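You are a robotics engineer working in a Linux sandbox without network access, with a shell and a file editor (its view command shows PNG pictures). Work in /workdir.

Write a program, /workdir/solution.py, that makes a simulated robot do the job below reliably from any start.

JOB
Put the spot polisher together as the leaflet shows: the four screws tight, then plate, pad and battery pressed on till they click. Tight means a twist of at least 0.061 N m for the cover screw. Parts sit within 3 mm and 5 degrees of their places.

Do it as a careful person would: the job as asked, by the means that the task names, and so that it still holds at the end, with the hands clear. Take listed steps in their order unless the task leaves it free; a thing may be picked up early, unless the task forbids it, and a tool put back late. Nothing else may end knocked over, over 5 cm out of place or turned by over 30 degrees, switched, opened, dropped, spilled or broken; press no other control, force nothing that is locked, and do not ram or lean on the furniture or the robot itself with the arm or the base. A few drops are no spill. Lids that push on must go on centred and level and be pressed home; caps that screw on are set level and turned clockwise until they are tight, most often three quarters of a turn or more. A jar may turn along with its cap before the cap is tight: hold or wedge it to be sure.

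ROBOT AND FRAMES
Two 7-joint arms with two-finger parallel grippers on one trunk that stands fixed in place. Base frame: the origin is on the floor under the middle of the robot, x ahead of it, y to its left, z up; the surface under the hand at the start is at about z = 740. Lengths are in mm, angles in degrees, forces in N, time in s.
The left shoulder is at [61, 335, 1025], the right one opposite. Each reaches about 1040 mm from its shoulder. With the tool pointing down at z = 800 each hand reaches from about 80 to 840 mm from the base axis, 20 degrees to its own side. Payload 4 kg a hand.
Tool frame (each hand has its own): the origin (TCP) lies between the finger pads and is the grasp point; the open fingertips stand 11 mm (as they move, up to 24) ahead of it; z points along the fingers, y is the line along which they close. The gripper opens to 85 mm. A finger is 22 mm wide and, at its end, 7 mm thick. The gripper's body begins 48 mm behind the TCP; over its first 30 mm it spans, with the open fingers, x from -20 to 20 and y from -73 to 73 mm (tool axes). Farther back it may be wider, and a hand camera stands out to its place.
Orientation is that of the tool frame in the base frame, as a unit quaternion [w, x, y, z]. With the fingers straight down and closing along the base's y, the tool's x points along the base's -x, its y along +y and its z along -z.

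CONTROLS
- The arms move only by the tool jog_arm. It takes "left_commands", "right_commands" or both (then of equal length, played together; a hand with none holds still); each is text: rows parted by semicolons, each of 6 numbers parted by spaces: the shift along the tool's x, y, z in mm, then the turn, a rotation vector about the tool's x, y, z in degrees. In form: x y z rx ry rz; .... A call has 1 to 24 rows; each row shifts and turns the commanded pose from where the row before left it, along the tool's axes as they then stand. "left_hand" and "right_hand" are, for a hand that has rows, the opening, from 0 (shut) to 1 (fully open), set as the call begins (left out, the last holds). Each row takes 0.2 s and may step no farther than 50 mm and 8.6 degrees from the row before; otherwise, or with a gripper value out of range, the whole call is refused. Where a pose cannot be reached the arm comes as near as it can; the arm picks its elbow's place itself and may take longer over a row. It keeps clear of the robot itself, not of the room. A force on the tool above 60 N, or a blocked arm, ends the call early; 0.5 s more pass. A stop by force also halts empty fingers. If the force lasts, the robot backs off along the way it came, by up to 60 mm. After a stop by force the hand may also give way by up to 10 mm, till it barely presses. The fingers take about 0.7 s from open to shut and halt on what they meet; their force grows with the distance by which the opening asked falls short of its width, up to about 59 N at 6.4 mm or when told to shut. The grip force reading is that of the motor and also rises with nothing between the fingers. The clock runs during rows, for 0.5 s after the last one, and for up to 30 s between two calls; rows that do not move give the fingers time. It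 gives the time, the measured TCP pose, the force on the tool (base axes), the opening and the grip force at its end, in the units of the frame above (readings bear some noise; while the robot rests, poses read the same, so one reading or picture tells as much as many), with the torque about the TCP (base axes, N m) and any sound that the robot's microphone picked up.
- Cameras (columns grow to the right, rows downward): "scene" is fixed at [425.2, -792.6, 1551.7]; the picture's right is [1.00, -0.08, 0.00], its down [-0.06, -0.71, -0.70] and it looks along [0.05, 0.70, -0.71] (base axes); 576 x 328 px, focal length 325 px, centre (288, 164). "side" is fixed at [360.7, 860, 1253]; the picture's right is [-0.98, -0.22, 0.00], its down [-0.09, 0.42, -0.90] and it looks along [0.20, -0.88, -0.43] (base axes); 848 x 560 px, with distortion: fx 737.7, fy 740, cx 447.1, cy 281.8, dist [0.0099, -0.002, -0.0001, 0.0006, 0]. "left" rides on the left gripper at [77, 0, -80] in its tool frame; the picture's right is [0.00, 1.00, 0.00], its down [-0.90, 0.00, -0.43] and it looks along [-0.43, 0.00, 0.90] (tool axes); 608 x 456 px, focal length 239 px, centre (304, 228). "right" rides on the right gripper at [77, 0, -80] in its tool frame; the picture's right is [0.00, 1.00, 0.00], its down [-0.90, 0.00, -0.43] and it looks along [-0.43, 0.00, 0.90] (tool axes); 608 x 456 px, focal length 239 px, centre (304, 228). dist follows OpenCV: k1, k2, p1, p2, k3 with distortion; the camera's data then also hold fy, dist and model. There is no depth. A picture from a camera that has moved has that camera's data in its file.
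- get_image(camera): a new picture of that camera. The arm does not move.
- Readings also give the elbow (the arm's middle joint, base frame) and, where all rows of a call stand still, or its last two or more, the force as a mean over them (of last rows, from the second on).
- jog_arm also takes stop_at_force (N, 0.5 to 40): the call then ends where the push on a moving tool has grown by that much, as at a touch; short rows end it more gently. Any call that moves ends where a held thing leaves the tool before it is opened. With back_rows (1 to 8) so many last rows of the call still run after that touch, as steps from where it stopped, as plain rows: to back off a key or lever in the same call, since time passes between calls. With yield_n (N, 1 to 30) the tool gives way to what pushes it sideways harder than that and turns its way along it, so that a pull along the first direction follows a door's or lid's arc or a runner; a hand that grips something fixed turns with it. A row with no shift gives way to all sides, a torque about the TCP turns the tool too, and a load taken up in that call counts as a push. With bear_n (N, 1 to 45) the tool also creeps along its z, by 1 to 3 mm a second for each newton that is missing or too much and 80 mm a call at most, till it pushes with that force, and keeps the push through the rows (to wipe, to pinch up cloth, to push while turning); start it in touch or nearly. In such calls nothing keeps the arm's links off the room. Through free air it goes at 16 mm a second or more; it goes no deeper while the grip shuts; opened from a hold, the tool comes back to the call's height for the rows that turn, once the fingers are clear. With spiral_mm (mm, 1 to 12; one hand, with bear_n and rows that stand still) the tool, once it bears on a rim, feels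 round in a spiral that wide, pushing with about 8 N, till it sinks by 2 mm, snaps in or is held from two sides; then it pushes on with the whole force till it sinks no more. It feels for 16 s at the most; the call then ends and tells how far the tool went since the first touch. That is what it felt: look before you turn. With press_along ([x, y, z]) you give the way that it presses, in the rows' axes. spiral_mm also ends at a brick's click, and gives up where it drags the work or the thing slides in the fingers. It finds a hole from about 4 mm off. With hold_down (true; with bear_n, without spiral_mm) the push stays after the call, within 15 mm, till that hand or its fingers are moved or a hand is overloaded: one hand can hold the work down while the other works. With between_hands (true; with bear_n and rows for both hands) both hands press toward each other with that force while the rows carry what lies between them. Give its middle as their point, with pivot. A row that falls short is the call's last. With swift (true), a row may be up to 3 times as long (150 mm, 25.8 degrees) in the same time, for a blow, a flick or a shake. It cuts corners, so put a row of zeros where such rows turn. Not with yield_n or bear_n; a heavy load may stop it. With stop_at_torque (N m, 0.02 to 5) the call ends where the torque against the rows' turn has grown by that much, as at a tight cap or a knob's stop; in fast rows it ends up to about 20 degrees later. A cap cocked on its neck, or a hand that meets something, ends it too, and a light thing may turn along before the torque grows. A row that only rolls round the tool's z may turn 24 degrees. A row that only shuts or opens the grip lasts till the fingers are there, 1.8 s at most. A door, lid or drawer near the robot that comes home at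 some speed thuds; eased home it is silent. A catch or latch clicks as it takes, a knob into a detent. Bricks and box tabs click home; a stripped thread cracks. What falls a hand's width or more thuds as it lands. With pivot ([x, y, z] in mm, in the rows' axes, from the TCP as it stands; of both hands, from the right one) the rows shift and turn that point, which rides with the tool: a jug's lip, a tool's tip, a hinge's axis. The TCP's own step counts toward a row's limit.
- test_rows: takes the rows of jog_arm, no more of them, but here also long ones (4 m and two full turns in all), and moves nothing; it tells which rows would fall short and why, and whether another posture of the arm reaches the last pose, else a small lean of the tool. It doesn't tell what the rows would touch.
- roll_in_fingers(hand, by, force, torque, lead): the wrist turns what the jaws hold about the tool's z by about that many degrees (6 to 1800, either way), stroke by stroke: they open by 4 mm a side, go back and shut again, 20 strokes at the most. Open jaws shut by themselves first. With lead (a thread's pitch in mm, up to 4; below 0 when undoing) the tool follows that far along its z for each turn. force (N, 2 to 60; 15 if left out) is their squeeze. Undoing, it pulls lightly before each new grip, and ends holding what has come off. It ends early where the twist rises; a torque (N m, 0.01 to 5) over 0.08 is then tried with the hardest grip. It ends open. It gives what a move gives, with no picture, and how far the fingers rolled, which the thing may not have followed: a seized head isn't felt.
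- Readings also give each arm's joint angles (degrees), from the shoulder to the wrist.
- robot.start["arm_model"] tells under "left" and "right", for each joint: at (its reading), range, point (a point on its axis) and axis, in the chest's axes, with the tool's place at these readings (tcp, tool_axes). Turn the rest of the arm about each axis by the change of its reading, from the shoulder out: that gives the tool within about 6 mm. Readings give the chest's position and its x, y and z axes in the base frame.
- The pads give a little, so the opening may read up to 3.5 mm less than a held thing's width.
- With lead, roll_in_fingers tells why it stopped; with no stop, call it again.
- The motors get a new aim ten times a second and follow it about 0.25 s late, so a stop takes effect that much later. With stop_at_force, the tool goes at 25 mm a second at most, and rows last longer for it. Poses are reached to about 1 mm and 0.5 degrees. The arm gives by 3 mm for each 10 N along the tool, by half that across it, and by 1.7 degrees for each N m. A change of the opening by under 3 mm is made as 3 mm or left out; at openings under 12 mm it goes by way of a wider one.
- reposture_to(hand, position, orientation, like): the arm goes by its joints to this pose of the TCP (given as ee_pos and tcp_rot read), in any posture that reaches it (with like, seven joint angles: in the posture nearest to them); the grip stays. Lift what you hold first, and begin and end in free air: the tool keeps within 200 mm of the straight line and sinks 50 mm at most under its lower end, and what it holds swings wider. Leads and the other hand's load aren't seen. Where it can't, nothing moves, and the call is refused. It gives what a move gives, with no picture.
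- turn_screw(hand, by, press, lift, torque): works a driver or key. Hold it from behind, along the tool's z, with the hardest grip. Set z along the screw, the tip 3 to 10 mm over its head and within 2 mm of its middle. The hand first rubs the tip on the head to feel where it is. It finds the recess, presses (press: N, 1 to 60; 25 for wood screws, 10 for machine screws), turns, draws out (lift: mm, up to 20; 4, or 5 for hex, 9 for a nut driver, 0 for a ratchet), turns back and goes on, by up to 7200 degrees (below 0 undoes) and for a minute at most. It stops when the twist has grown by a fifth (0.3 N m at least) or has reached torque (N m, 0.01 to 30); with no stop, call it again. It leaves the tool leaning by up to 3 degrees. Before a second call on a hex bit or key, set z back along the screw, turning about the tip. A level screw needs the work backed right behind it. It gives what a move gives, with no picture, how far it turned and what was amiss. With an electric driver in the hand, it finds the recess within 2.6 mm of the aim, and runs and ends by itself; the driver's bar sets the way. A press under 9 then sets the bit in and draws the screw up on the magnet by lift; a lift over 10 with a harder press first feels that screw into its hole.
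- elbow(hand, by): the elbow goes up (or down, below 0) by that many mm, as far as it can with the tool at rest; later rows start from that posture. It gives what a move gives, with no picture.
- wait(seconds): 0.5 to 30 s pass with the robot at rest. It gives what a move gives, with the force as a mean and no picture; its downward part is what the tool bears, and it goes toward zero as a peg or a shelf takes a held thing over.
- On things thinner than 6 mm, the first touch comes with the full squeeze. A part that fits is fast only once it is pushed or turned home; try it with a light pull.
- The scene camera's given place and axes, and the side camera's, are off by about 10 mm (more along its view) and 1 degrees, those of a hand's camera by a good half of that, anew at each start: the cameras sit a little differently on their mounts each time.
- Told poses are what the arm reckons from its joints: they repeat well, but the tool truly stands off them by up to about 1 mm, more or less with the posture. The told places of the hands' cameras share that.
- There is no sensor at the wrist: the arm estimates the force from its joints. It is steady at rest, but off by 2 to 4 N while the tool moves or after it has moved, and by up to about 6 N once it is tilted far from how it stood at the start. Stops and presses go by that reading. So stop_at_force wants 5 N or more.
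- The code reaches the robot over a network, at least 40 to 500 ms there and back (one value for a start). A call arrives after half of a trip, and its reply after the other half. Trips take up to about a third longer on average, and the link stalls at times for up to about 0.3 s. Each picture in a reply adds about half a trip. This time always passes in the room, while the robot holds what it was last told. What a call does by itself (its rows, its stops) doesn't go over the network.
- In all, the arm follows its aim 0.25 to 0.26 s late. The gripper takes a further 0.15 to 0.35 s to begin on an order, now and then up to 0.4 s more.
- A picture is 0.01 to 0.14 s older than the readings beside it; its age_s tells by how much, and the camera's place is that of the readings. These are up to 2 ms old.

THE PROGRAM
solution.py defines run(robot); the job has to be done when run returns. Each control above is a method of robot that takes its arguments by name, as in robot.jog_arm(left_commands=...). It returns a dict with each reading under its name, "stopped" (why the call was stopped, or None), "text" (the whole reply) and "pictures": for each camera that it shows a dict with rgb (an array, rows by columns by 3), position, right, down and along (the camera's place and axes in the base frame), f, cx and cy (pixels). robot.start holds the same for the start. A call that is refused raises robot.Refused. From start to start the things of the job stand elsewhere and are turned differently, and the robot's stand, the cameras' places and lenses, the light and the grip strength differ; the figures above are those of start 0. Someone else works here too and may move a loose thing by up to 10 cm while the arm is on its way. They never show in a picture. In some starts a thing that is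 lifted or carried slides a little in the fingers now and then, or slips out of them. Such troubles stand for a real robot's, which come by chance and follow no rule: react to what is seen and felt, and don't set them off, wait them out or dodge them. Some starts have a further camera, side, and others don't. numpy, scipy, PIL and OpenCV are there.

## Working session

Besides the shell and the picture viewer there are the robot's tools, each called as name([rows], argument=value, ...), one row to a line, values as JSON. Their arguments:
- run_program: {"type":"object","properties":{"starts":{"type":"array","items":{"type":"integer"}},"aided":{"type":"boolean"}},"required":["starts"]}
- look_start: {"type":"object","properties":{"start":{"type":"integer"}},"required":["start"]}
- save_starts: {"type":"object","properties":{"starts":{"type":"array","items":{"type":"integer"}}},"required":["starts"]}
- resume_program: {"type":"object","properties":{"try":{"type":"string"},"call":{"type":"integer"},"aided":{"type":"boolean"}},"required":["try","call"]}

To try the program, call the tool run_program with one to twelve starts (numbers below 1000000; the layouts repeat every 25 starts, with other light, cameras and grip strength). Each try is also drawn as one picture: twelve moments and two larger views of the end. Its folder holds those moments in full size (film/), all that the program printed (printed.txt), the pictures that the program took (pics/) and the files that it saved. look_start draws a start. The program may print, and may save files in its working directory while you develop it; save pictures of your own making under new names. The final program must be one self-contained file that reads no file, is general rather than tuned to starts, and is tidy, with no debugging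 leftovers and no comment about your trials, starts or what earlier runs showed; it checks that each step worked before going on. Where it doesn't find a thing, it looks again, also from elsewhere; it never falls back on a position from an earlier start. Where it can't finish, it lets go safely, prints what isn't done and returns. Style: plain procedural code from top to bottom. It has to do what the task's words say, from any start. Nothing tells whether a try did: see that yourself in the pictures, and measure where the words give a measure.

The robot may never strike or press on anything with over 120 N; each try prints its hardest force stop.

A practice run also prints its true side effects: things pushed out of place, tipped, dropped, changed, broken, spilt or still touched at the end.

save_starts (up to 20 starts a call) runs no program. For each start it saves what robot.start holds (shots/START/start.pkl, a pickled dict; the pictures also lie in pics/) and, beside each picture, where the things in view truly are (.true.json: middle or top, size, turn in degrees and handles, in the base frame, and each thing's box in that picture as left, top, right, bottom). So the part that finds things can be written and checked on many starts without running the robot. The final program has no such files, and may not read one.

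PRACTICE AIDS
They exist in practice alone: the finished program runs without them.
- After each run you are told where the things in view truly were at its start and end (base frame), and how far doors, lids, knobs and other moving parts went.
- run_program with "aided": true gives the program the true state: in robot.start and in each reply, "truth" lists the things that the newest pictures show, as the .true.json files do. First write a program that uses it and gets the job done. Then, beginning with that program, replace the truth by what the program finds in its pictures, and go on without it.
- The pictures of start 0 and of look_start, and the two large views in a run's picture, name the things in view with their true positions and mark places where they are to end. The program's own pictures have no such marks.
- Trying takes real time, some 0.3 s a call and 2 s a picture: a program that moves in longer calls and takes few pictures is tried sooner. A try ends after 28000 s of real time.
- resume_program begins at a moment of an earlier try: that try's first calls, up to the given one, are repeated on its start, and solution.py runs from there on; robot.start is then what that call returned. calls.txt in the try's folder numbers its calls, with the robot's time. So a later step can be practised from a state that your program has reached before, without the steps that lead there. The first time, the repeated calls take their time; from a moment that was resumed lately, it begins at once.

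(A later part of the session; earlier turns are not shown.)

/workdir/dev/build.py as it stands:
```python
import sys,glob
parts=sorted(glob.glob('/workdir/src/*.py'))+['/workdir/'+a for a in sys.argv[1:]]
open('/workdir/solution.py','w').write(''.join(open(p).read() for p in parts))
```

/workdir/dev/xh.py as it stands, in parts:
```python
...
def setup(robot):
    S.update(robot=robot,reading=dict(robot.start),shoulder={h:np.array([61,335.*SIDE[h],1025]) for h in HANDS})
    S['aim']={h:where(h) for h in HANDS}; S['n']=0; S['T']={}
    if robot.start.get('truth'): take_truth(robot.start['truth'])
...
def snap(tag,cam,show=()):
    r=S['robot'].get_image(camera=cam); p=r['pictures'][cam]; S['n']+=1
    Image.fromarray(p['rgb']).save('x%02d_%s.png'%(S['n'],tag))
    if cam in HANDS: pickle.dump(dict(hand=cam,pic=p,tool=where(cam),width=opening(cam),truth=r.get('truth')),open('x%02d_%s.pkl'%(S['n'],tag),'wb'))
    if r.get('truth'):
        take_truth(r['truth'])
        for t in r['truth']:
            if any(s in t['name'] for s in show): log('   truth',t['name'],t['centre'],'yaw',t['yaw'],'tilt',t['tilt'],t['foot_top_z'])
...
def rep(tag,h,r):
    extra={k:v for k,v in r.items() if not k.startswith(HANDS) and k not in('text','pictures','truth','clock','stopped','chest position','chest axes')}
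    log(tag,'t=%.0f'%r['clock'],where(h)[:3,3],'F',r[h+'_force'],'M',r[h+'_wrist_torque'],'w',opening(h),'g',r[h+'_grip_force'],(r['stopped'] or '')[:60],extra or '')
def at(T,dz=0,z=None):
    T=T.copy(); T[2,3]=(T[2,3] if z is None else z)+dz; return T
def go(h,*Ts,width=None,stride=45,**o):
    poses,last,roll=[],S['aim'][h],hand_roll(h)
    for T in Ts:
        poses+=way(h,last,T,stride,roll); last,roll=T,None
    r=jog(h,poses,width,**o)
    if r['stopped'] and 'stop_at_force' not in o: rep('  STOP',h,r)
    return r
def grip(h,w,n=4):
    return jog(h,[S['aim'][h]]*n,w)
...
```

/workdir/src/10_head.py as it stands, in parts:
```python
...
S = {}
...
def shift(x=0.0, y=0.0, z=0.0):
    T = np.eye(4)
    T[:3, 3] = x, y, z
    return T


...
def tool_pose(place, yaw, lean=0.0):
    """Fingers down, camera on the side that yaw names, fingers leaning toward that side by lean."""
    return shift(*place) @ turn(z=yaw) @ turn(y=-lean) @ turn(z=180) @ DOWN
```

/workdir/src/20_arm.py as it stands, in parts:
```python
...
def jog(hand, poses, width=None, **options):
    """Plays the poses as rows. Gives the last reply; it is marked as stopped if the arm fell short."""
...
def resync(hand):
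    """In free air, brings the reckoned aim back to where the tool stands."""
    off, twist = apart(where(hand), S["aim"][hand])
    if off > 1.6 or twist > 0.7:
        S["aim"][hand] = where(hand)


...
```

run_program(starts=[0,25,50,75], aided=true)

```text
start 0: the program ran to its end; ended at 164 s after 68 calls; force stops 0; side effects: none; picture: runs/011_start0/film.png
truly, at the start (base frame, mm): small red bearing middle [677.0, 361.0, 746.0], turned 56.0 degrees; spindle gear middle [771.0, -422.0, 780.0], turned 119.0 degrees; gear cover middle [452.0, 208.0, 751.0], turned -75.0 degrees; large blue bearing middle [682.0, -32.0, 747.0], turned -23.0 degrees; spindle spacer middle [615.0, 224.0, 744.0], turned -126.0 degrees; brass counterweight middle [399.0, -50.0, 746.0], turned 177.0 degrees; head shroud middle [711.0, 80.0, 761.0], turned -39.0 degrees; cover screw middle [670.0, -163.0, 743.0], turned 38.0 degrees; cover screw middle [664.0, -353.0, 743.0], turned 148.0 degrees; cover screw middle [429.0, -454.0, 743.0], turned -5.0 degrees; cover screw middle [492.0, -171.0, 743.0], turned -153.0 degrees; backing plate middle [770.0, -176.0, 755.0], turned 65.0 degrees; spot pad middle [768.0, -44.0, 751.0], turned 78.0 degrees; slim battery pack middle [495.0, -310.0, 769.0], turned 105.0 degrees; tee hex key middle [605.0, -395.0, 797.0], turned -90.0 degrees
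truly, at the end (base frame, mm): spindle gear middle [580.0, 40.0, 825.0], turned 120.0 degrees; gear cover middle [580.0, 40.0, 814.0], turned -90.0 degrees; large blue bearing middle [682.0, -32.0, 747.0], turned -23.0 degrees; spindle spacer middle [615.0, 224.0, 744.0], turned -126.0 degrees; brass counterweight middle [399.0, -50.0, 746.0], turned 177.0 degrees; head shroud middle [711.0, 80.0, 761.0], turned -39.0 degrees; cover screw middle [670.0, -163.0, 743.0], turned 38.0 degrees; cover screw middle [664.0, -353.0, 743.0], turned 148.0 degrees; cover screw middle [429.0, -454.0, 743.0], turned -5.0 degrees; cover screw middle [553.0, 13.0, 807.0], turned -125.0 degrees; backing plate middle [770.0, -176.0, 755.0], turned 65.0 degrees; spot pad middle [768.0, -44.0, 751.0], turned 78.0 degrees; slim battery pack middle [495.0, -310.0, 769.0], turned 105.0 degrees; tee hex key middle [605.0, -395.0, 797.0], turned -90.0 degrees; polisher leaflet middle [951.0, 19.0, 873.0], turned -88.0 degrees

start 25: the program ran to its end; ended at 282 s after 68 calls; force stops 0; side effects: spot key is still touched; picture: runs/011_start25/film.png
truly, at the start (base frame, mm): small red bearing middle [677.0, 361.0, 746.0], turned 56.0 degrees; spindle gear middle [771.0, -422.0, 780.0], turned 119.0 degrees; gear cover middle [452.0, 208.0, 751.0], turned -75.0 degrees; large blue bearing middle [682.0, -32.0, 747.0], turned -23.0 degrees; spindle spacer middle [615.0, 224.0, 744.0], turned -126.0 degrees; brass counterweight middle [399.0, -50.0, 746.0], turned 177.0 degrees; head shroud middle [711.0, 80.0, 761.0], turned -39.0 degrees; cover screw middle [670.0, -163.0, 743.0], turned 38.0 degrees; cover screw middle [664.0, -353.0, 743.0], turned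 148.0 degrees; cover screw middle [429.0, -454.0, 743.0], turned -5.0 degrees; cover screw middle [492.0, -171.0, 743.0], turned -153.0 degrees; backing plate middle [770.0, -176.0, 755.0], turned 65.0 degrees; spot pad middle [768.0, -44.0, 751.0], turned 78.0 degrees; slim battery pack middle [495.0, -310.0, 769.0], turned 105.0 degrees; tee hex key middle [605.0, -395.0, 797.0], turned -90.0 degrees
truly, at the end (base frame, mm): spindle gear middle [580.0, 39.0, 825.0], turned 119.0 degrees; gear cover middle [580.0, 40.0, 814.0], turned -90.0 degrees; large blue bearing middle [682.0, -32.0, 747.0], turned -23.0 degrees; spindle spacer middle [615.0, 224.0, 744.0], turned -126.0 degrees; brass counterweight middle [399.0, -50.0, 746.0], turned 177.0 degrees; head shroud middle [711.0, 80.0, 761.0], turned -39.0 degrees; cover screw middle [670.0, -163.0, 743.0], turned 38.0 degrees; cover screw middle [429.0, -454.0, 743.0], turned -5.0 degrees; cover screw middle [553.0, 13.0, 803.0], turned 80.0 degrees; backing plate middle [770.0, -176.0, 755.0], turned 65.0 degrees; spot pad middle [768.0, -44.0, 751.0], turned 78.0 degrees; slim battery pack middle [495.0, -310.0, 769.0], turned 105.0 degrees; tee hex key middle [553.0, 12.0, 872.0], turned 59.0 degrees; polisher leaflet middle [951.0, 19.0, 873.0], turned -88.0 degrees

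start 50: the program ran to its end; ended at 267 s after 133 calls; force stops 0; side effects: none; picture: runs/011_start50/film.png
truly, at the start (base frame, mm): small red bearing middle [677.0, 361.0, 746.0], turned 56.0 degrees; spindle gear middle [771.0, -422.0, 780.0], turned 119.0 degrees; gear cover middle [452.0, 208.0, 751.0], turned -75.0 degrees; large blue bearing middle [682.0, -32.0, 747.0], turned -23.0 degrees; spindle spacer middle [615.0, 224.0, 744.0], turned -126.0 degrees; brass counterweight middle [399.0, -50.0, 746.0], turned 177.0 degrees; head shroud middle [711.0, 80.0, 761.0], turned -39.0 degrees; cover screw middle [670.0, -163.0, 743.0], turned 38.0 degrees; cover screw middle [664.0, -353.0, 743.0], turned 148.0 degrees; cover screw middle [429.0, -454.0, 743.0], turned -5.0 degrees; cover screw middle [492.0, -171.0, 743.0], turned -153.0 degrees; backing plate middle [770.0, -176.0, 755.0], turned 65.0 degrees; spot pad middle [768.0, -44.0, 751.0], turned 78.0 degrees; slim battery pack middle [495.0, -310.0, 769.0], turned 105.0 degrees; tee hex key middle [605.0, -395.0, 797.0], turned -90.0 degrees
truly, at the end (base frame, mm): small red bearing middle [580.0, 40.0, 788.0], turned 58.0 degrees; spindle gear middle [578.0, 42.0, 825.0], turned 124.0 degrees; gear cover middle [580.0, 42.0, 816.0], turned -90.0 degrees; large blue bearing middle [605.0, 20.0, 817.0], turned -25.0 degrees; spindle spacer middle [579.0, 42.0, 824.0], turned -115.0 degrees; brass counterweight middle [578.0, 38.0, 834.0], turned -91.0 degrees; head shroud middle [574.0, 43.0, 838.0], turned -42.0 degrees; cover screw middle [670.0, -163.0, 743.0], turned 38.0 degrees; cover screw middle [664.0, -353.0, 743.0], turned 148.0 degrees; cover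 screw middle [429.0, -454.0, 743.0], turned -5.0 degrees; cover screw middle [492.0, -171.0, 743.0], turned -153.0 degrees; backing plate middle [576.0, 43.0, 871.0], turned 72.0 degrees; spot pad middle [713.0, 0.0, 751.0], turned 15.0 degrees; slim battery pack middle [580.0, -180.0, 821.0], turned 90.0 degrees; tee hex key middle [605.0, -395.0, 797.0], turned -90.0 degrees

start 75: the program ran to its end; ended at 212 s after 68 calls; force stops 0; side effects: none; picture: runs/011_start75/film.png
truly, at the start (base frame, mm): small red bearing middle [677.0, 361.0, 746.0], turned 56.0 degrees; spindle gear middle [771.0, -422.0, 780.0], turned 119.0 degrees; gear cover middle [452.0, 208.0, 751.0], turned -75.0 degrees; large blue bearing middle [682.0, -32.0, 747.0], turned -23.0 degrees; spindle spacer middle [615.0, 224.0, 744.0], turned -126.0 degrees; brass counterweight middle [399.0, -50.0, 746.0], turned 177.0 degrees; head shroud middle [711.0, 80.0, 761.0], turned -39.0 degrees; cover screw middle [670.0, -163.0, 743.0], turned 38.0 degrees; cover screw middle [664.0, -353.0, 743.0], turned 148.0 degrees; cover screw middle [429.0, -454.0, 743.0], turned -5.0 degrees; cover screw middle [492.0, -171.0, 743.0], turned -153.0 degrees; backing plate middle [770.0, -176.0, 755.0], turned 65.0 degrees; spot pad middle [768.0, -44.0, 751.0], turned 78.0 degrees; slim battery pack middle [495.0, -310.0, 769.0], turned 105.0 degrees; tee hex key middle [605.0, -395.0, 797.0], turned -90.0 degrees
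truly, at the end (base frame, mm): spindle gear middle [580.0, 40.0, 825.0], turned 160.0 degrees; gear cover middle [580.0, 40.0, 814.0], turned -90.0 degrees; large blue bearing middle [682.0, -32.0, 747.0], turned -23.0 degrees; spindle spacer middle [615.0, 224.0, 744.0], turned -126.0 degrees; brass counterweight middle [399.0, -50.0, 746.0], turned 177.0 degrees; head shroud middle [711.0, 80.0, 761.0], turned -39.0 degrees; cover screw middle [664.0, -353.0, 743.0], turned 148.0 degrees; cover screw middle [429.0, -454.0, 743.0], turned -5.0 degrees; cover screw middle [553.0, 13.0, 806.0], turned 123.0 degrees; backing plate middle [770.0, -176.0, 755.0], turned 65.0 degrees; spot pad middle [768.0, -44.0, 751.0], turned 78.0 degrees; slim battery pack middle [495.0, -310.0, 769.0], turned 105.0 degrees; tee hex key middle [605.0, -395.0, 797.0], turned -90.0 degrees; polisher leaflet middle [951.0, 19.0, 873.0], turned -88.0 degrees
```

```bash
cd /workdir && for s in 0 25 50 75; do echo == $s; grep -v 'screw \[[0-9., -]*743.0\]' runs/011_start$s/log.txt | cut -c1-260 | tail -n +$([ $s = 0 ] && echo 1 || echo 12); done
```

```text
== 0
small red bearing grasp t=20 [677.3 361.3 771.3] F [0.5, 1.0, 0.0] M [-0.07, 0.04, 0.07] w 18.8 g 59.0  
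  touch t=29 [580.6  39.9 813.4] F [-1.3, 0.7, 5.0] M [0.11, 0.0, 0.15] w 18.8 g 58.4  
   truth small red bearing [580.0, 40.0, 788.0] yaw 56.0 tilt 0 [782.0, 794.0]
spindle gear grasp t=44 [ 766.6 -422.5  824. ] F [-0.7, 0.9, 0.2] M [-0.21, -0.12, -0.17] w 10.1 g 58.5  
  touch t=53 [575.   38.9 869. ] F [-0.5, 1.2, 4.3] M [-0.21, 0.29, 0.22] w 10.1 g 58.6  
  press t=54 [575.1  39.  869. ] F [-1.9, 0.6, 8.2] M [-0.28, 0.32, 0.2] w 10.1 g 59.1  
   truth spindle gear [580.0, 39.0, 825.0] yaw 119.0 tilt 0 [785.0, 864.0]
gear cover grasp t=71 [451.6 208.7 775.2] F [-0.6, 0.4, 0.3] M [-0.08, 0.07, 0.04] w 31.9 g 58.6  
  touch t=78 [580.4  40.  837.9] F [-1.8, 1.5, 3.8] M [-0.19, -0.07, 0.07] w 31.9 g 58.3  
  press t=80 [580.5  39.9 837.8] F [-2.9, 2.2, 7.3] M [-0.22, -0.12, -0.07] w 31.9 g 59.1  
   truth gear cover [580.0, 40.0, 814.0] yaw -90.0 tilt 0 [803.0, 825.0]
at t=91 [ 490.6 -151.2  765.1] F [0.5, -0.5, -1.7] M [-0.13, 0.01, 0.24] w 22.1 g 0.2  
screw grasp t=93 [ 490.4 -151.   766.5] F [-0.5, -0.2, 0.6] M [-0.28, 0.07, 0.14] w 7.3 g 59.0  
   truth cover screw [492.0, -171.0, 772.0] yaw -162.0 tilt 84 [766.0, 779.0]
posture (np.float64(449.9213398531044), np.float64(64.63824754210712), np.float64(25.96035185885385), np.float64(76.25459523698123))
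   truth cover screw [554.0, 13.0, 830.0] yaw 155.0 tilt 2 [818.0, 841.0]
in t=103 [535.5  13.5 843.3] F [-0.7, 2.5, -1.2] M [-0.19, -0.11, 0.05] w 7.3 g 58.3 stopped in row 4 (left hand): the force on the tool changed  {'stopped in row 4 (left hand)': "the force on the tool changed by as much as was asked; the commanded pose now li
[534.3  13.  842. ]
   truth cover screw [556.0, 13.0, 821.0] yaw 155.0 tilt 2 [809.0, 832.0]
   truth cover screw [553.0, 13.0, 807.0] yaw 144.0 tilt 0 [796.0, 819.0]
   truth cover screw [553.0, 13.0, 807.0] yaw 144.0 tilt 0 [796.0, 819.0]
roll t=150 [551.8  12.8 842.1] F [-0.6, -0.2, -0.8] M [-0.01, -0.05, 0.08] w 0.0 g 47.0 the grip shut on nothing {'fingers rolled': 261.0, 'strokes': 4}
   truth cover screw [553.0, 13.0, 807.0] yaw -125.0 tilt 0 [795.0, 818.0]
the grip shut on nothing
roll t=153 [551.8  12.8 842.1] F [-0.7, -0.2, -0.8] M [-0.02, -0.06, 0.08] w 0.0 g 47.8 the jaws are shut, and hold nothing {'fingers rolled': 0.0, 'strokes': 0}
   truth cover screw [553.0, 13.0, 807.0] yaw -125.0 tilt 0 [795.0, 818.0]
the jaws are shut, and hold nothing
roll t=156 [551.8  12.8 842.1] F [-0.7, -0.2, -0.8] M [-0.01, -0.06, 0.08] w 0.0 g 47.5 the jaws are shut, and hold nothing {'fingers rolled': 0.0, 'strokes': 0}
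   truth cover screw [553.0, 13.0, 807.0] yaw -125.0 tilt 0 [795.0, 818.0]
the jaws are shut, and hold nothing
roll t=158 [551.8  12.8 842.1] F [-0.6, -0.2, -0.8] M [-0.02, -0.05, 0.08] w 0.0 g 47.6 the jaws are shut, and hold nothing {'fingers rolled': 0.0, 'strokes': 0}
   truth cover screw [553.0, 13.0, 807.0] yaw -125.0 tilt 0 [795.0, 818.0]
the jaws are shut, and hold nothing
roll t=161 [551.8  12.8 842.1] F [-0.7, -0.2, -0.8] M [-0.01, -0.05, 0.08] w 0.0 g 47.6 the jaws are shut, and hold nothing {'fingers rolled': 0.0, 'strokes': 0}
   truth cover screw [553.0, 13.0, 807.0] yaw -125.0 tilt 0 [795.0, 818.0]
the jaws are shut, and hold nothing
roll t=164 [551.8  12.8 842.1] F [-0.6, -0.2, -0.8] M [-0.01, -0.05, 0.08] w 0.0 g 47.1 the jaws are shut, and hold nothing {'fingers rolled': 0.0, 'strokes': 0}
   truth cover screw [553.0, 13.0, 807.0] yaw -125.0 tilt 0 [795.0, 818.0]
the jaws are shut, and hold nothing
== 25
at t=87 [ 491.2 -150.7  764.3] F [-0.5, 0.2, 4.6] M [0.56, 0.23, 0.11] w 22.1 g 0.1  
screw grasp t=89 [ 491.1 -150.6  764.3] F [-0.4, 0.2, 4.9] M [0.59, 0.22, 0.09] w 7.9 g 60.9  
   truth cover screw [492.0, -171.0, 773.0] yaw -154.0 tilt 83 [767.0, 779.0]
posture (np.float64(449.9213398531044), np.float64(64.63824754210712), np.float64(25.96035185885385), np.float64(76.25459523698123))
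   truth cover screw [553.0, 14.0, 829.0] yaw 166.0 tilt 1 [817.0, 840.0]
in t=98 [535.   13.7 832. ] F [1.0, -1.3, 2.4] M [0.26, 0.24, 0.12] w 7.9 g 60.3  
[534.3  13.  842. ]
   truth cover screw [554.0, 14.0, 809.0] yaw 166.0 tilt 1 [798.0, 821.0]
   truth cover screw [553.0, 13.0, 807.0] yaw 155.0 tilt 0 [796.0, 819.0]
key t=114 [ 604.1 -394.8  857.5] F [1.7, 1.6, 2.2] M [-0.48, 0.05, -0.08] w 16.1 g 60.6  
   truth cover screw [553.0, 13.0, 807.0] yaw 155.0 tilt 0 [796.0, 819.0]
   truth tee hex key [603.0, -395.0, 847.0] yaw -90.0 tilt 1 [793.0, 901.0]
   truth cover screw [553.0, 13.0, 807.0] yaw 155.0 tilt 0 [796.0, 819.0]
   truth tee hex key [553.0, 12.0, 878.0] yaw -135.0 tilt 1 [824.0, 932.0]
turn t=184 [553.2  14.1 937.3] F [-0.7, 2.0, 1.4] M [-0.54, 0.11, -0.12] w 16.1 g 60.4  {'turned': 594.0}
   truth cover screw [553.0, 13.0, 806.0] yaw -157.0 tilt 0 [794.0, 817.0]
   truth tee hex key [552.0, 13.0, 874.0] yaw 61.0 tilt 1 [820.0, 928.0]
turn t=235 [553.7  13.6 935.1] F [1.6, 2.6, 0.7] M [-0.56, 0.33, -0.1] w 16.1 g 61.0  {'turned': 672.0}
   truth cover screw [553.0, 13.0, 804.0] yaw -98.0 tilt 0 [793.0, 816.0]
   truth tee hex key [553.0, 12.0, 872.0] yaw 61.0 tilt 0 [818.0, 926.0]
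turn t=282 [553.1  13.2 937.4] F [0.5, 1.2, 1.6] M [-0.34, 0.12, -0.19] w 16.1 g 60.5  {'turned': 454.0}
   truth cover screw [553.0, 13.0, 803.0] yaw 80.0 tilt 0 [792.0, 815.0]
   truth tee hex key [553.0, 12.0, 872.0] yaw 59.0 tilt 0 [818.0, 926.0]
== 50
  STOP t=88 [664.3 -19.  949.4] F [-0.8, 0.1, -1.0] M [-0.04, -0.16, -0.17] w 42.5 g 0.0 out of reach 
large blue bearing grasp t=94 [682.6 -31.4 772.9] F [-1.4, 0.2, -0.1] M [-0.1, -0.11, -0.03] w 21.8 g 47.8  
  STOP t=97 [680.6 -31.1 881.3] F [-0.5, 0.5, -0.9] M [-0.06, 0.02, -0.06] w 21.8 g 47.9 out of reach 
  touch t=103 [600.   26.1 853.3] F [1.3, -0.5, -0.7] M [-0.31, -0.16, 0.12] w 21.8 g 47.7 stopped in row 12 (left hand): the force on the tool changed {'stopped in row 12 (left hand)': "the force on the tool changed by as much as was asked; the commanded pose
  press t=104 [600.5  26.  850.2] F [2.6, -1.6, -0.1] M [-0.09, -0.02, 0.13] w 21.8 g 47.6  
   truth large blue bearing [603.0, 22.0, 819.0] yaw -23.0 tilt 19 [808.0, 830.0]
spindle spacer grasp t=116 [614.1 225.1 766.1] F [-1.0, 1.0, 0.0] M [-0.22, -0.13, 0.0] w 18.1 g 47.4  
  touch t=122 [580.6  39.2 889.8] F [-0.2, 1.4, -0.1] M [-0.34, 0.04, -0.19] w 18.1 g 47.5 stopped in row 5 (left hand): the force on the tool changed  {'stopped in row 5 (left hand)': "the force on the tool changed by as much as was asked; the commanded pose 
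   truth spindle spacer [580.0, 40.0, 824.0] yaw -115.0 tilt 3 [819.0, 829.0]
brass counterweight grasp t=133 [402.9 -49.4 765.1] F [-0.7, -0.1, -0.6] M [0.01, -0.06, -0.11] w 36.6 g 46.8  
  touch t=142 [579.5  40.9 861.3] F [-1.4, -0.9, -1.0] M [0.17, -0.34, 0.14] w 36.6 g 47.9  
   truth brass counterweight [580.0, 36.0, 834.0] yaw -91.0 tilt 3 [827.0, 841.0]
head shroud grasp t=154 [710.3  79.4 782. ] F [0.2, 0.0, -0.9] M [0.04, -0.04, 0.24] w 55.9 g 47.7  
  touch t=162 [580.5  40.  869.4] F [0.5, 0.3, 0.3] M [0.07, 0.04, -0.01] w 55.9 g 47.3 stopped in row 6 (left hand): the force on the tool changed  {'stopped in row 6 (left hand)': "the force on the tool changed by as much as was asked; the commanded pose now
  press t=163 [580.7  39.3 869.2] F [-0.5, 1.0, 3.7] M [-0.08, -0.09, -0.01] w 55.9 g 47.5  
   truth head shroud [580.0, 39.0, 841.0] yaw -40.0 tilt 9 [815.0, 867.0]
backing plate grasp t=180 [ 768.9 -175.4  773.8] F [1.6, -1.3, -1.1] M [0.24, 0.17, 0.11] w 50.0 g 47.4  
   truth backing plate [580.0, 42.0, 903.0] yaw 65.0 tilt 1 [887.0, 919.0]
  touch t=188 [580.   41.6 888.5] F [1.1, -0.4, -0.7] M [0.12, -0.09, -0.03] w 50.0 g 47.4 stopped in row 4 (right hand): the force on the tool changed {'stopped in row 4 (right hand)': "the force on the tool changed by as much as was asked; the commanded pose
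  press t=190 [580.   41.2 888.4] F [1.0, 0.3, 2.7] M [0.09, 0.02, -0.03] w 50.0 g 48.0  
  press t=191 [580.4  41.6 888.4] F [0.2, -0.7, 5.5] M [0.0, 0.06, -0.01] w 50.0 g 47.5  
  press t=192 [580.6  41.5 888.4] F [-0.8, -1.1, 9.3] M [-0.01, 0.11, -0.03] w 50.0 g 48.4  
  press t=193 [580.5  41.6 888.4] F [-0.8, -1.8, 13.1] M [-0.04, 0.14, -0.02] w 50.0 g 47.9  
  press t=194 [581.1  41.8 888.4] F [-2.0, -2.2, 15.4] M [-0.1, 0.18, -0.01] w 50.0 g 48.1  
  press t=195 [581.5  42.2 888.3] F [-1.9, -2.9, 18.9] M [-0.15, 0.19, -0.01] w 50.0 g 47.7  
   truth backing plate [581.0, 42.0, 870.0] yaw 65.0 tilt 1 [854.0, 887.0]
   truth backing plate [581.0, 42.0, 870.0] yaw 65.0 tilt 0 [855.0, 886.0]
  STOP t=204 [712.5 -20.4 949.1] F [0.5, -0.9, -1.1] M [0.21, -0.01, -0.03] w 76.2 g 0.1 out of reach 
spot pad grasp t=210 [765.7 -44.8 764.2] F [0.9, -1.1, -0.5] M [0.16, 0.06, 0.05] w 51.4 g 0.0 stopped in row 4 (right hand): the held thing left the tool; {'stopped in row 4 (right hand)': 'the held thing left the tool; the commanded pose is now the measured 
  STOP t=213 [764.  -44.4 784. ] F [-0.3, -2.1, -1.9] M [0.32, -0.27, -0.03] w 48.8 g 2.1 out of reach 
   truth spot pad [766.0, -43.0, 770.0] yaw 76.0 tilt 0 [759.0, 781.0]
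  touch t=222 [609.2  22.8 880.9] F [1.3, -0.9, -0.4] M [0.08, -0.2, -0.13] w 48.8 g 1.6 stopped in row 21 (right hand): the held thing left the tool {'stopped in row 21 (right hand)': 'the held thing left the tool; the commanded pose is now the measured one'}
  press t=224 [609.7  22.8 877.5] F [0.8, -0.8, -0.4] M [0.08, -0.23, -0.04] w 48.5 g 1.5  
  press t=225 [609.   22.7 875.6] F [0.8, -0.7, -0.4] M [0.03, -0.22, 0.03] w 48.5 g 0.7  
  press t=226 [609.7  22.6 872.5] F [2.4, -0.2, 0.5] M [-0.08, 0.05, -0.01] w 48.5 g 0.9  
  press t=227 [610.   22.5 870.3] F [3.2, -0.4, 0.8] M [0.05, 0.05, -0.03] w 48.5 g 1.9  
  press t=228 [609.5  23.  867.9] F [3.4, 0.0, 0.4] M [0.03, -0.02, 0.03] w 48.5 g 1.0  
  press t=229 [609.9  23.1 864.8] F [2.5, 0.5, -0.2] M [0.05, -0.13, -0.01] w 48.8 g 1.4  
   truth spot pad [620.0, 23.0, 863.0] yaw 75.0 tilt 32 [835.0, 891.0]
   truth spot pad [713.0, 0.0, 751.0] yaw 15.0 tilt 180 [740.0, 762.0]
slim battery pack grasp t=242 [ 493.5 -309.4  794.8] F [0.6, -2.4, -1.9] M [0.41, -0.12, 0.03] w 52.2 g 47.4  
   truth slim battery pack [580.0, -181.0, 872.0] yaw 90.0 tilt 0 [842.0, 901.0]
  touch t=250 [ 579.1 -179.5  842.1] F [1.3, 0.0, -8.2] M [0.3, -0.37, 0.06] w 52.2 g 47.8 stopped in row 7 (right hand): the force on the tool changed {'stopped in row 7 (right hand)': "the force on the tool changed by as much as was asked; the commanded pose
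  press t=251 [ 579.1 -179.5  842.1] F [-0.6, -0.6, -4.7] M [0.27, -0.26, 0.04] w 52.2 g 47.1  
  press t=252 [ 579.2 -179.5  842.1] F [-2.1, -1.0, 1.7] M [0.24, -0.18, 0.04] w 52.2 g 48.1  
  press t=253 [ 579.3 -179.5  842. ] F [-3.2, -1.2, 5.2] M [0.22, -0.11, 0.05] w 52.2 g 47.4  
  press t=255 [ 579.4 -179.5  839.6] F [-3.7, -1.0, 6.8] M [0.14, -0.06, 0.11] w 52.2 g 47.5  
  press t=256 [ 579.4 -179.5  839.5] F [-4.6, -1.3, 10.4] M [0.13, -0.01, 0.1] w 52.2 g 47.9  
  press t=257 [ 579.4 -179.5  838.6] F [-5.7, -1.3, 13.6] M [0.03, 0.03, 0.08] w 52.2 g 47.5  
   truth slim battery pack [580.0, -180.0, 817.0] yaw 90.0 tilt 0 [788.0, 847.0]
   truth slim battery pack [580.0, -180.0, 821.0] yaw 90.0 tilt 0 [791.0, 850.0]
== 75
at t=88 [ 490.2 -151.1  764.6] F [-0.6, 3.5, -2.6] M [-0.53, 0.06, 0.0] w 22.0 g 0.1  
screw grasp t=90 [ 490.3 -151.1  764.8] F [-0.5, 3.6, -2.5] M [-0.54, 0.07, -0.01] w 8.1 g 58.0  
   truth cover screw [491.0, -171.0, 773.0] yaw -157.0 tilt 83 [767.0, 780.0]
posture (np.float64(449.9213398531044), np.float64(64.63824754210712), np.float64(25.96035185885385), np.float64(76.25459523698123))
   truth cover screw [552.0, 12.0, 829.0] yaw 158.0 tilt 3 [817.0, 841.0]
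in t=99 [534.1  13.1 832.8] F [2.7, 2.8, -0.1] M [-0.09, 0.32, -0.3] w 8.1 g 57.6  
[534.3  13.  842. ]
   truth cover screw [552.0, 13.0, 810.0] yaw 158.0 tilt 3 [798.0, 822.0]
   truth cover screw [553.0, 13.0, 807.0] yaw 154.0 tilt 0 [796.0, 819.0]
   truth cover screw [553.0, 13.0, 807.0] yaw 154.0 tilt 0 [796.0, 819.0]
roll t=199 [558.6  -0.4 844.4] F [-1.7, 2.4, 0.6] M [-0.08, -0.33, 0.14] w 0.0 g 38.2 the grip shut on nothing {'fingers rolled': 346.0, 'strokes': 7}
   truth cover screw [553.0, 13.0, 806.0] yaw 123.0 tilt 0 [795.0, 818.0]
the grip shut on nothing
roll t=202 [558.6  -0.4 844.4] F [-1.7, 2.5, 0.6] M [-0.09, -0.32, 0.14] w 0.0 g 38.5 the jaws are shut, and hold nothing {'fingers rolled': 0.0, 'strokes': 0}
   truth cover screw [553.0, 13.0, 806.0] yaw 123.0 tilt 0 [795.0, 818.0]
the jaws are shut, and hold nothing
roll t=204 [558.6  -0.4 844.4] F [-1.6, 2.5, 0.6] M [-0.09, -0.31, 0.15] w 0.0 g 38.1 the jaws are shut, and hold nothing {'fingers rolled': 0.0, 'strokes': 0}
   truth cover screw [553.0, 13.0, 806.0] yaw 123.0 tilt 0 [795.0, 818.0]
the jaws are shut, and hold nothing
roll t=207 [558.6  -0.4 844.4] F [-1.8, 2.4, 0.5] M [-0.08, -0.34, 0.14] w 0.0 g 38.2 the jaws are shut, and hold nothing {'fingers rolled': 0.0, 'strokes': 0}
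   truth cover screw [553.0, 13.0, 806.0] yaw 123.0 tilt 0 [795.0, 818.0]
the jaws are shut, and hold nothing
roll t=209 [558.6  -0.4 844.4] F [-1.8, 2.6, 0.6] M [-0.11, -0.33, 0.15] w 0.0 g 38.7 the jaws are shut, and hold nothing {'fingers rolled': 0.0, 'strokes': 0}
   truth cover screw [553.0, 13.0, 806.0] yaw 123.0 tilt 0 [795.0, 818.0]
the jaws are shut, and hold nothing
roll t=212 [558.6  -0.4 844.4] F [-1.7, 2.6, 0.5] M [-0.1, -0.32, 0.15] w 0.0 g 38.8 the jaws are shut, and hold nothing {'fingers rolled': 0.0, 'strokes': 0}
   truth cover screw [553.0, 13.0, 806.0] yaw 123.0 tilt 0 [795.0, 818.0]
the jaws are shut, and hold nothing
```

```bash
cd /workdir
grep -n . runs/011_start75/calls.txt | sed -n 46,58p; grep -n . runs/011_start25/calls.txt | sed -n 44,54p
cat > dev/exp4.py <<'E'
def run(robot):
    setup(robot); h='left'
    hole=np.array([553,13,0.])
    def pose(phi,tip): return tool_pose((hole[0],hole[1],tip+24.1),45+phi)@shift(x=-6.5)
    go(h,at(S['aim'][h],z=920),at(pose(0,0),z=920),at(pose(0,0),z=870),width=14); resync(h); snap('above',h,['screw'])
    top=819; A=60
    go(h,pose(0,top-4),stride=15); snap('ready',h)
    go(h,pose(A,top-4))
    for k in range(30):
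        tip=max(top-4,809); top=max(813,top-0.8*2*A/360); tip2=max(top-4,809)
        still=[S['aim'][h]]
        r=jog(h,still+[pose(A-2*A*t,tip+(tip2-tip)*t) for t in np.arange(1,7)/6],0,swift=True); rep('turn %d'%k,h,r)
        if k%3==0 or k>19: snap('t',h,['screw','spindle gear'])
        r=jog(h,[S['aim'][h]]+[pose(-A+2*A*t,tip2) for t in np.arange(1,7)/6],13,swift=True); rep('   back',h,r)
    snap('end',h,['screw'])
E
python3 dev/build.py dev/xh.py dev/exp4.py
```

```text
46:46 97.6 s get_image
47:47 99.4 s jog_arm
48:48 99.6 s get_image
49:49 101.7 s jog_arm
50:50 101.8 s get_image
51:51 103.3 s jog_arm
52:52 108.8 s jog_arm
53:53 111.2 s jog_arm
54:54 111.5 s get_image
55:55 113.0 s jog_arm
56:56 113.2 s get_image
57:57 199.1 s roll_in_fingers
58:58 199.3 s get_image
44:44 95.5 s jog_arm
45:45 95.6 s get_image
46:46 95.9 s get_image
47:47 97.5 s jog_arm
48:48 97.6 s get_image
49:49 99.5 s jog_arm
50:50 99.6 s get_image
51:51 101.1 s jog_arm
52:52 106.5 s jog_arm
53:53 107.7 s jog_arm
54:54 111.3 s jog_arm
```

resume_program(try="runs/011_start75", call=51, aided=true)

```text
start 75: the program crashed; ended at 166 s after 27 calls; force stops 0; side effects: spot screw4 is still touched; picture: runs/012_start75/film.png
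truly, at the start (base frame, mm): small red bearing middle [677.0, 361.0, 746.0], turned 56.0 degrees; spindle gear middle [771.0, -422.0, 780.0], turned 119.0 degrees; gear cover middle [452.0, 208.0, 751.0], turned -75.0 degrees; large blue bearing middle [682.0, -32.0, 747.0], turned -23.0 degrees; spindle spacer middle [615.0, 224.0, 744.0], turned -126.0 degrees; brass counterweight middle [399.0, -50.0, 746.0], turned 177.0 degrees; head shroud middle [711.0, 80.0, 761.0], turned -39.0 degrees; cover screw middle [670.0, -163.0, 743.0], turned 38.0 degrees; cover screw middle [664.0, -353.0, 743.0], turned 148.0 degrees; cover screw middle [429.0, -454.0, 743.0], turned -5.0 degrees; cover screw middle [492.0, -171.0, 743.0], turned -153.0 degrees; backing plate middle [770.0, -176.0, 755.0], turned 65.0 degrees; spot pad middle [768.0, -44.0, 751.0], turned 78.0 degrees; slim battery pack middle [495.0, -310.0, 769.0], turned 105.0 degrees; tee hex key middle [605.0, -395.0, 797.0], turned -90.0 degrees
truly, at the end (base frame, mm): small red bearing middle [580.0, 40.0, 788.0], turned 63.0 degrees; spindle gear middle [581.0, 40.0, 825.0], turned 119.0 degrees; gear cover middle [580.0, 39.0, 814.0], turned -90.0 degrees; large blue bearing middle [682.0, -32.0, 747.0], turned -23.0 degrees; spindle spacer middle [615.0, 224.0, 744.0], turned -126.0 degrees; brass counterweight middle [399.0, -50.0, 746.0], turned 177.0 degrees; head shroud middle [711.0, 80.0, 761.0], turned -39.0 degrees; cover screw middle [670.0, -163.0, 743.0], turned 38.0 degrees; cover screw middle [664.0, -353.0, 743.0], turned 148.0 degrees; cover screw middle [429.0, -454.0, 743.0], turned -5.0 degrees; cover screw middle [553.0, 13.0, 805.0], turned -154.0 degrees; backing plate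 middle [770.0, -176.0, 755.0], turned 65.0 degrees; spot pad middle [768.0, -44.0, 751.0], turned 78.0 degrees; slim battery pack middle [495.0, -310.0, 769.0], turned 105.0 degrees; tee hex key middle [605.0, -395.0, 797.0], turned -90.0 degrees; polisher leaflet middle [951.0, 19.0, 873.0], turned -88.0 degrees
Traceback (most recent call last):
  File "solution.py", line 257, in run
    r=jog(h,[S['aim'][h]]+[pose(-A+2*A*t,tip2) for t in np.arange(1,7)/6],13,swift=True); rep('   back',h,r)
  File "solution.py", line 139, in jog
    reply = call("jog_arm", **args)
  File "solution.py", line 112, in call
    reply = getattr(S["robot"], name)(**args)
Refused: row 2 steps farther than a row can; nothing moved
```

```bash
cd /workdir && ls runs | tail -1; grep -v 'screw \[[0-9., -]*743.0\]' runs/012_*/log.txt | cut -c1-150
```

```text
012_start75
   truth cover screw [553.0, 13.0, 807.0] yaw 154.0 tilt 0 [796.0, 819.0]
turn 0 t=119 [548.4  14.7 839.2] F [-1.2, -3.0, 1.0] M [-0.01, -0.2, -0.08] w 8.1 g 58.0  
   truth spindle gear [581.0, 40.0, 825.0] yaw 119.0 tilt 0 [785.0, 864.0]
   truth cover screw [553.0, 13.0, 807.0] yaw 28.0 tilt 0 [795.0, 818.0]
   back t=123 [555.6   7.4 838.3] F [-1.7, 2.6, 0.5] M [-0.33, -0.13, 0.16] w 13.3 g 0.1  
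turn 1 t=125 [548.   14.6 837.9] F [-0.8, 0.1, -0.8] M [-0.24, -0.12, 0.06] w 7.1 g 57.9  
   back t=128 [555.5   7.4 838.6] F [0.4, 3.0, -0.8] M [-0.4, -0.04, 0.22] w 13.3 g 0.1  
turn 2 t=131 [548.4  14.6 838.3] F [-1.8, 0.5, 0.0] M [-0.56, -0.41, -0.17] w 7.1 g 57.7  
   back t=134 [556.2   7.  839.1] F [-1.3, 2.1, 0.4] M [-0.28, -0.17, 0.2] w 13.3 g 0.0  
turn 3 t=136 [547.7  14.7 838.1] F [-0.4, -0.1, -0.8] M [-0.53, 0.04, 0.12] w 7.1 g 57.9  
   truth spindle gear [581.0, 40.0, 825.0] yaw 119.0 tilt 0 [785.0, 864.0]
   truth cover screw [553.0, 13.0, 806.0] yaw 14.0 tilt 0 [795.0, 818.0]
   back t=140 [555.4   7.4 838. ] F [-0.8, 2.0, 0.0] M [-0.12, -0.17, -0.01] w 13.3 g 0.0  
turn 4 t=143 [547.9  14.5 838.3] F [0.3, -0.3, -2.1] M [-0.33, 0.04, 0.03] w 7.1 g 57.9  
   back t=145 [556.2   7.  838.8] F [-0.5, 0.9, -1.0] M [-0.02, -0.21, -0.04] w 13.3 g 0.2  
turn 5 t=148 [548.2  14.4 837.8] F [-1.5, -0.9, -1.1] M [-0.2, -0.18, -0.03] w 7.1 g 57.9  
   back t=150 [556.    7.5 838.7] F [-0.7, 3.0, 0.8] M [-0.23, 0.01, 0.05] w 13.3 g 0.1  
turn 6 t=153 [548.2  14.5 837.9] F [0.1, -1.4, 0.8] M [-0.22, 0.1, 0.15] w 7.1 g 57.2  
   truth spindle gear [581.0, 40.0, 825.0] yaw 119.0 tilt 0 [785.0, 864.0]
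   truth cover screw [553.0, 13.0, 805.0] yaw 14.0 tilt 0 [794.0, 817.0]
   back t=156 [556.3   7.6 838.8] F [-2.1, 1.9, 0.1] M [-0.18, -0.36, 0.17] w 13.3 g 0.0  
turn 7 t=160 [548.6  14.4 837.4] F [-0.7, -1.6, -1.9] M [-0.19, -0.06, 0.18] w 7.1 g 58.0  
   back t=163 [555.8   8.6 839.2] F [-0.7, 3.2, -0.2] M [-0.29, -0.21, 0.04] w 13.3 g 0.1  
turn 8 t=165 [551.4   9.9 840.7] F [-0.4, 0.5, 0.3] M [0.16, -0.09, 0.02] w 0.0 g 47.9 stopped in row 4 (left hand): the held thing left the tool;  {'
```

```bash
cd /workdir && cat > dev/exp4.py <<'E'
def run(robot):
    setup(robot); h='left'
    hole=np.array([553,13,0.])
    def pose(phi,tip): return tool_pose((hole[0],hole[1],tip+24.1),45+phi)@shift(x=-6.)
    go(h,at(S['aim'][h],z=920),at(pose(0,0),z=920),at(pose(0,0),z=870),width=14); resync(h)
    A=60; tip=809
    go(h,pose(0,tip),stride=15); snap('ready',h)
    go(h,pose(A,tip))
    for k in range(30):
        r=jog(h,[S['aim'][h]]+[pose(A-2*A*t,tip) for t in np.arange(1,7)/6],0,swift=True); rep('turn %d'%k,h,r)
        if k%5==0 or k>18: snap('t',h,['screw'])
        if r['stopped']: grip(h,13); go(h,pose(-A,tip))
        r=jog(h,[S['aim'][h]]+[pose(-A+2*A*t,tip) for t in np.arange(1,7)/6],13,swift=True)
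        if k>18 or r['stopped']: rep('   back',h,r)
    snap('end',h,['screw'])
E
python3 dev/build.py dev/xh.py dev/exp4.py
```

```text
(no output)
```

resume_program(try="runs/011_start75", call=51, aided=true)

```text
start 75: the program ran to its end; ended at 303 s after 81 calls; force stops 0; side effects: spot cover is still touched; spot screw4 is still touched; picture: runs/013_start75/film.png
truly, at the start (base frame, mm): small red bearing middle [677.0, 361.0, 746.0], turned 56.0 degrees; spindle gear middle [771.0, -422.0, 780.0], turned 119.0 degrees; gear cover middle [452.0, 208.0, 751.0], turned -75.0 degrees; large blue bearing middle [682.0, -32.0, 747.0], turned -23.0 degrees; spindle spacer middle [615.0, 224.0, 744.0], turned -126.0 degrees; brass counterweight middle [399.0, -50.0, 746.0], turned 177.0 degrees; head shroud middle [711.0, 80.0, 761.0], turned -39.0 degrees; cover screw middle [670.0, -163.0, 743.0], turned 38.0 degrees; cover screw middle [664.0, -353.0, 743.0], turned 148.0 degrees; cover screw middle [429.0, -454.0, 743.0], turned -5.0 degrees; cover screw middle [492.0, -171.0, 743.0], turned -153.0 degrees; backing plate middle [770.0, -176.0, 755.0], turned 65.0 degrees; spot pad middle [768.0, -44.0, 751.0], turned 78.0 degrees; slim battery pack middle [495.0, -310.0, 769.0], turned 105.0 degrees; tee hex key middle [605.0, -395.0, 797.0], turned -90.0 degrees
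truly, at the end (base frame, mm): spindle gear middle [580.0, 40.0, 825.0], turned 119.0 degrees; gear cover middle [580.0, 40.0, 814.0], turned -90.0 degrees; large blue bearing middle [682.0, -32.0, 747.0], turned -23.0 degrees; spindle spacer middle [615.0, 224.0, 744.0], turned -126.0 degrees; brass counterweight middle [399.0, -50.0, 746.0], turned 177.0 degrees; head shroud middle [711.0, 80.0, 761.0], turned -39.0 degrees; cover screw middle [664.0, -353.0, 743.0], turned 148.0 degrees; cover screw middle [429.0, -454.0, 743.0], turned -5.0 degrees; cover screw middle [553.0, 13.0, 802.0], turned 115.0 degrees; backing plate middle [770.0, -176.0, 755.0], turned 65.0 degrees; spot pad middle [768.0, -44.0, 751.0], turned 78.0 degrees; slim battery pack middle [495.0, -310.0, 769.0], turned 105.0 degrees; tee hex key middle [605.0, -395.0, 797.0], turned -90.0 degrees; polisher leaflet middle [951.0, 19.0, 873.0], turned -88.0 degrees
```

```bash
cd /workdir && grep -v 'screw \[[0-9., -]*743.0\]' runs/013_*/log.txt | cut -c1-150
```

```text
turn 0 t=119 [548.8  14.4 833.3] F [0.8, -1.3, 0.2] M [-0.09, 0.05, 0.18] w 7.8 g 57.3  
   truth cover screw [553.0, 13.0, 807.0] yaw 29.0 tilt 0 [796.0, 819.0]
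turn 1 t=124 [548.7  14.6 833.3] F [-2.0, -3.3, -1.5] M [0.19, -0.21, 0.29] w 8.1 g 57.6  
turn 2 t=130 [548.8  14.5 833.1] F [-2.9, -0.8, 0.2] M [-0.13, -0.25, 0.1] w 8.1 g 57.9  
turn 3 t=136 [549.4  14.3 833.3] F [0.7, -3.6, -0.8] M [0.01, -0.24, 0.18] w 8.1 g 58.2  
turn 4 t=142 [549.7  14.  833.2] F [0.5, -2.5, -2.8] M [-0.38, -0.06, 0.18] w 8.1 g 57.6  
turn 5 t=148 [549.2  14.2 833.2] F [-0.6, -3.0, -0.5] M [-0.03, -0.09, 0.02] w 8.1 g 57.7  
   truth cover screw [553.0, 13.0, 806.0] yaw 143.0 tilt 0 [794.0, 817.0]
turn 6 t=154 [549.2  14.1 833.2] F [1.5, -5.4, -0.7] M [0.01, -0.25, 0.24] w 8.1 g 58.0  
turn 7 t=160 [549.   14.1 833.4] F [0.9, -4.3, -1.9] M [-0.11, -0.27, 0.1] w 8.1 g 57.8  
turn 8 t=166 [548.8  14.4 833.3] F [0.5, -4.7, 0.1] M [-0.01, -0.19, 0.08] w 8.1 g 57.7  
turn 9 t=172 [548.7  14.2 833.2] F [0.2, -4.3, 0.8] M [-0.14, -0.34, -0.1] w 8.1 g 57.4  
turn 10 t=178 [548.9  14.2 833.2] F [1.1, -3.8, 0.5] M [-0.12, -0.11, -0.04] w 8.1 g 57.7  
   truth cover screw [553.0, 13.0, 804.0] yaw -93.0 tilt 0 [793.0, 816.0]
turn 11 t=184 [548.8  14.3 833.3] F [-1.2, -3.8, 1.1] M [0.06, -0.12, 0.11] w 8.1 g 58.1  
turn 12 t=190 [549.2  14.1 833.3] F [1.0, -4.7, -0.3] M [-0.29, -0.35, 0.21] w 8.1 g 57.4  
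turn 13 t=196 [548.4  14.2 833.3] F [-0.9, -4.8, 1.0] M [-0.09, -0.31, 0.19] w 8.1 g 58.1  
turn 14 t=202 [548.2  14.6 833.3] F [-0.1, -3.1, 0.2] M [-0.22, 0.01, 0.06] w 8.1 g 57.6  
turn 15 t=208 [548.5  14.4 833.5] F [-0.5, -2.3, 3.0] M [-0.26, 0.04, 0.16] w 8.1 g 57.5  
   truth cover screw [553.0, 13.0, 803.0] yaw 79.0 tilt 0 [792.0, 815.0]
turn 16 t=215 [548.1  14.4 833.3] F [-1.1, -5.5, 2.8] M [0.0, 0.13, -0.01] w 8.1 g 36.9  
turn 17 t=221 [548.3  14.4 833.3] F [-2.4, -4.0, 0.8] M [-0.19, -0.19, 0.09] w 7.1 g 57.8  
turn 18 t=227 [548.   14.6 833.3] F [-2.2, -4.7, 0.7] M [-0.25, -0.08, 0.09] w 8.1 g 57.7  
turn 19 t=234 [550.   14.1 834.3] F [1.6, -8.3, 2.0] M [-0.15, -0.28, 0.05] w 8.1 g 57.3  
   truth cover screw [553.0, 13.0, 802.0] yaw 121.0 tilt 0 [791.0, 814.0]
   back t=237 [558.3   6.6 834.3] F [-2.0, -2.5, 1.3] M [-0.48, -0.11, 0.05] w 13.6 g 2.0  
turn 20 t=240 [550.8  14.  835.1] F [0.6, -6.1, 2.4] M [-0.36, -0.25, 0.01] w 8.1 g 57.7  
   truth cover screw [553.0, 13.0, 802.0] yaw 116.0 tilt 0 [791.0, 814.0]
   back t=244 [557.1   7.9 833.8] F [-4.9, -2.4, 1.2] M [-0.19, -0.18, -0.07] w 12.7 g 0.2  
turn 21 t=247 [551.2  13.8 834.9] F [1.1, -5.8, 1.8] M [-0.63, -0.36, 0.11] w 8.1 g 57.9  
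   truth cover screw [553.0, 13.0, 802.0] yaw 115.0 tilt 0 [791.0, 814.0]
   back t=251 [557.4   8.2 833.9] F [-4.8, -1.6, 1.3] M [-0.49, -0.17, 0.02] w 12.7 g 0.7  
turn 22 t=254 [551.3  13.9 835.1] F [1.5, -7.9, 2.8] M [-0.1, -0.01, -0.07] w 8.1 g 58.0  
   truth cover screw [553.0, 13.0, 802.0] yaw 115.0 tilt 0 [791.0, 814.0]
   back t=258 [557.3   8.1 833.7] F [-3.9, -3.7, -1.4] M [-0.15, 0.24, -0.04] w 12.7 g 1.2  
turn 23 t=260 [551.5  13.8 834.9] F [0.3, -8.7, 0.9] M [-0.36, -0.28, 0.13] w 8.1 g 57.5  
   truth cover screw [553.0, 13.0, 802.0] yaw 115.0 tilt 0 [791.0, 814.0]
   back t=264 [557.5   7.8 834. ] F [-4.2, -2.6, -0.9] M [-0.32, 0.11, 0.07] w 12.7 g 1.4  
turn 24 t=267 [551.7  13.5 835. ] F [0.5, -8.5, 0.4] M [-0.38, -0.01, 0.23] w 8.1 g 57.8  
   truth cover screw [553.0, 13.0, 802.0] yaw 114.0 tilt 0 [791.0, 814.0]
   back t=270 [557.4   8.3 834.2] F [-5.6, -2.1, 0.1] M [-0.37, -0.02, 0.07] w 12.7 g 0.6  
turn 25 t=274 [552.   13.8 835. ] F [2.5, -8.9, 2.1] M [-0.27, -0.01, 0.0] w 8.1 g 57.6  
   truth cover screw [553.0, 13.0, 802.0] yaw 114.0 tilt 0 [791.0, 814.0]
   back t=278 [557.2   8.5 834.2] F [-5.9, -2.7, 0.5] M [-0.47, -0.16, 0.21] w 12.7 g 0.9  
turn 26 t=280 [552.4  13.5 834.9] F [2.3, -10.3, 1.9] M [-0.1, -0.06, -0.06] w 8.1 g 57.6  
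   truth cover screw [553.0, 13.0, 802.0] yaw 114.0 tilt 0 [791.0, 814.0]
   back t=284 [557.2   8.4 834.1] F [-7.2, -3.0, 1.5] M [-0.44, -0.05, 0.16] w 12.7 g 1.3  
turn 27 t=287 [552.3  13.4 835. ] F [2.9, -10.6, -0.1] M [-0.38, -0.1, -0.19] w 8.1 g 57.6  
   truth cover screw [553.0, 13.0, 802.0] yaw 114.0 tilt 0 [791.0, 814.0]
   back t=291 [557.4   8.  834.3] F [-8.0, -3.2, 0.3] M [-0.34, -0.06, 0.18] w 13.3 g 2.0  
turn 28 t=294 [552.6  13.6 835. ] F [1.0, -10.8, 2.6] M [-0.3, -0.15, 0.08] w 8.1 g 57.6  
   truth cover screw [553.0, 13.0, 802.0] yaw 114.0 tilt 0 [791.0, 814.0]
   back t=297 [557.4   8.3 834.4] F [-6.7, -3.0, 0.1] M [-0.44, -0.13, -0.11] w 13.3 g 1.6  
turn 29 t=300 [552.8  13.6 834.9] F [0.2, -11.0, 0.3] M [-0.2, -0.44, 0.03] w 8.1 g 58.3  
   truth cover screw [553.0, 13.0, 802.0] yaw 114.0 tilt 0 [791.0, 814.0]
   back t=303 [557.4   8.  834.5] F [-8.2, -3.5, 0.1] M [-0.56, -0.09, 0.03] w 13.3 g 1.9  
   truth cover screw [553.0, 13.0, 802.0] yaw 115.0 tilt 0 [791.0, 814.0]
```

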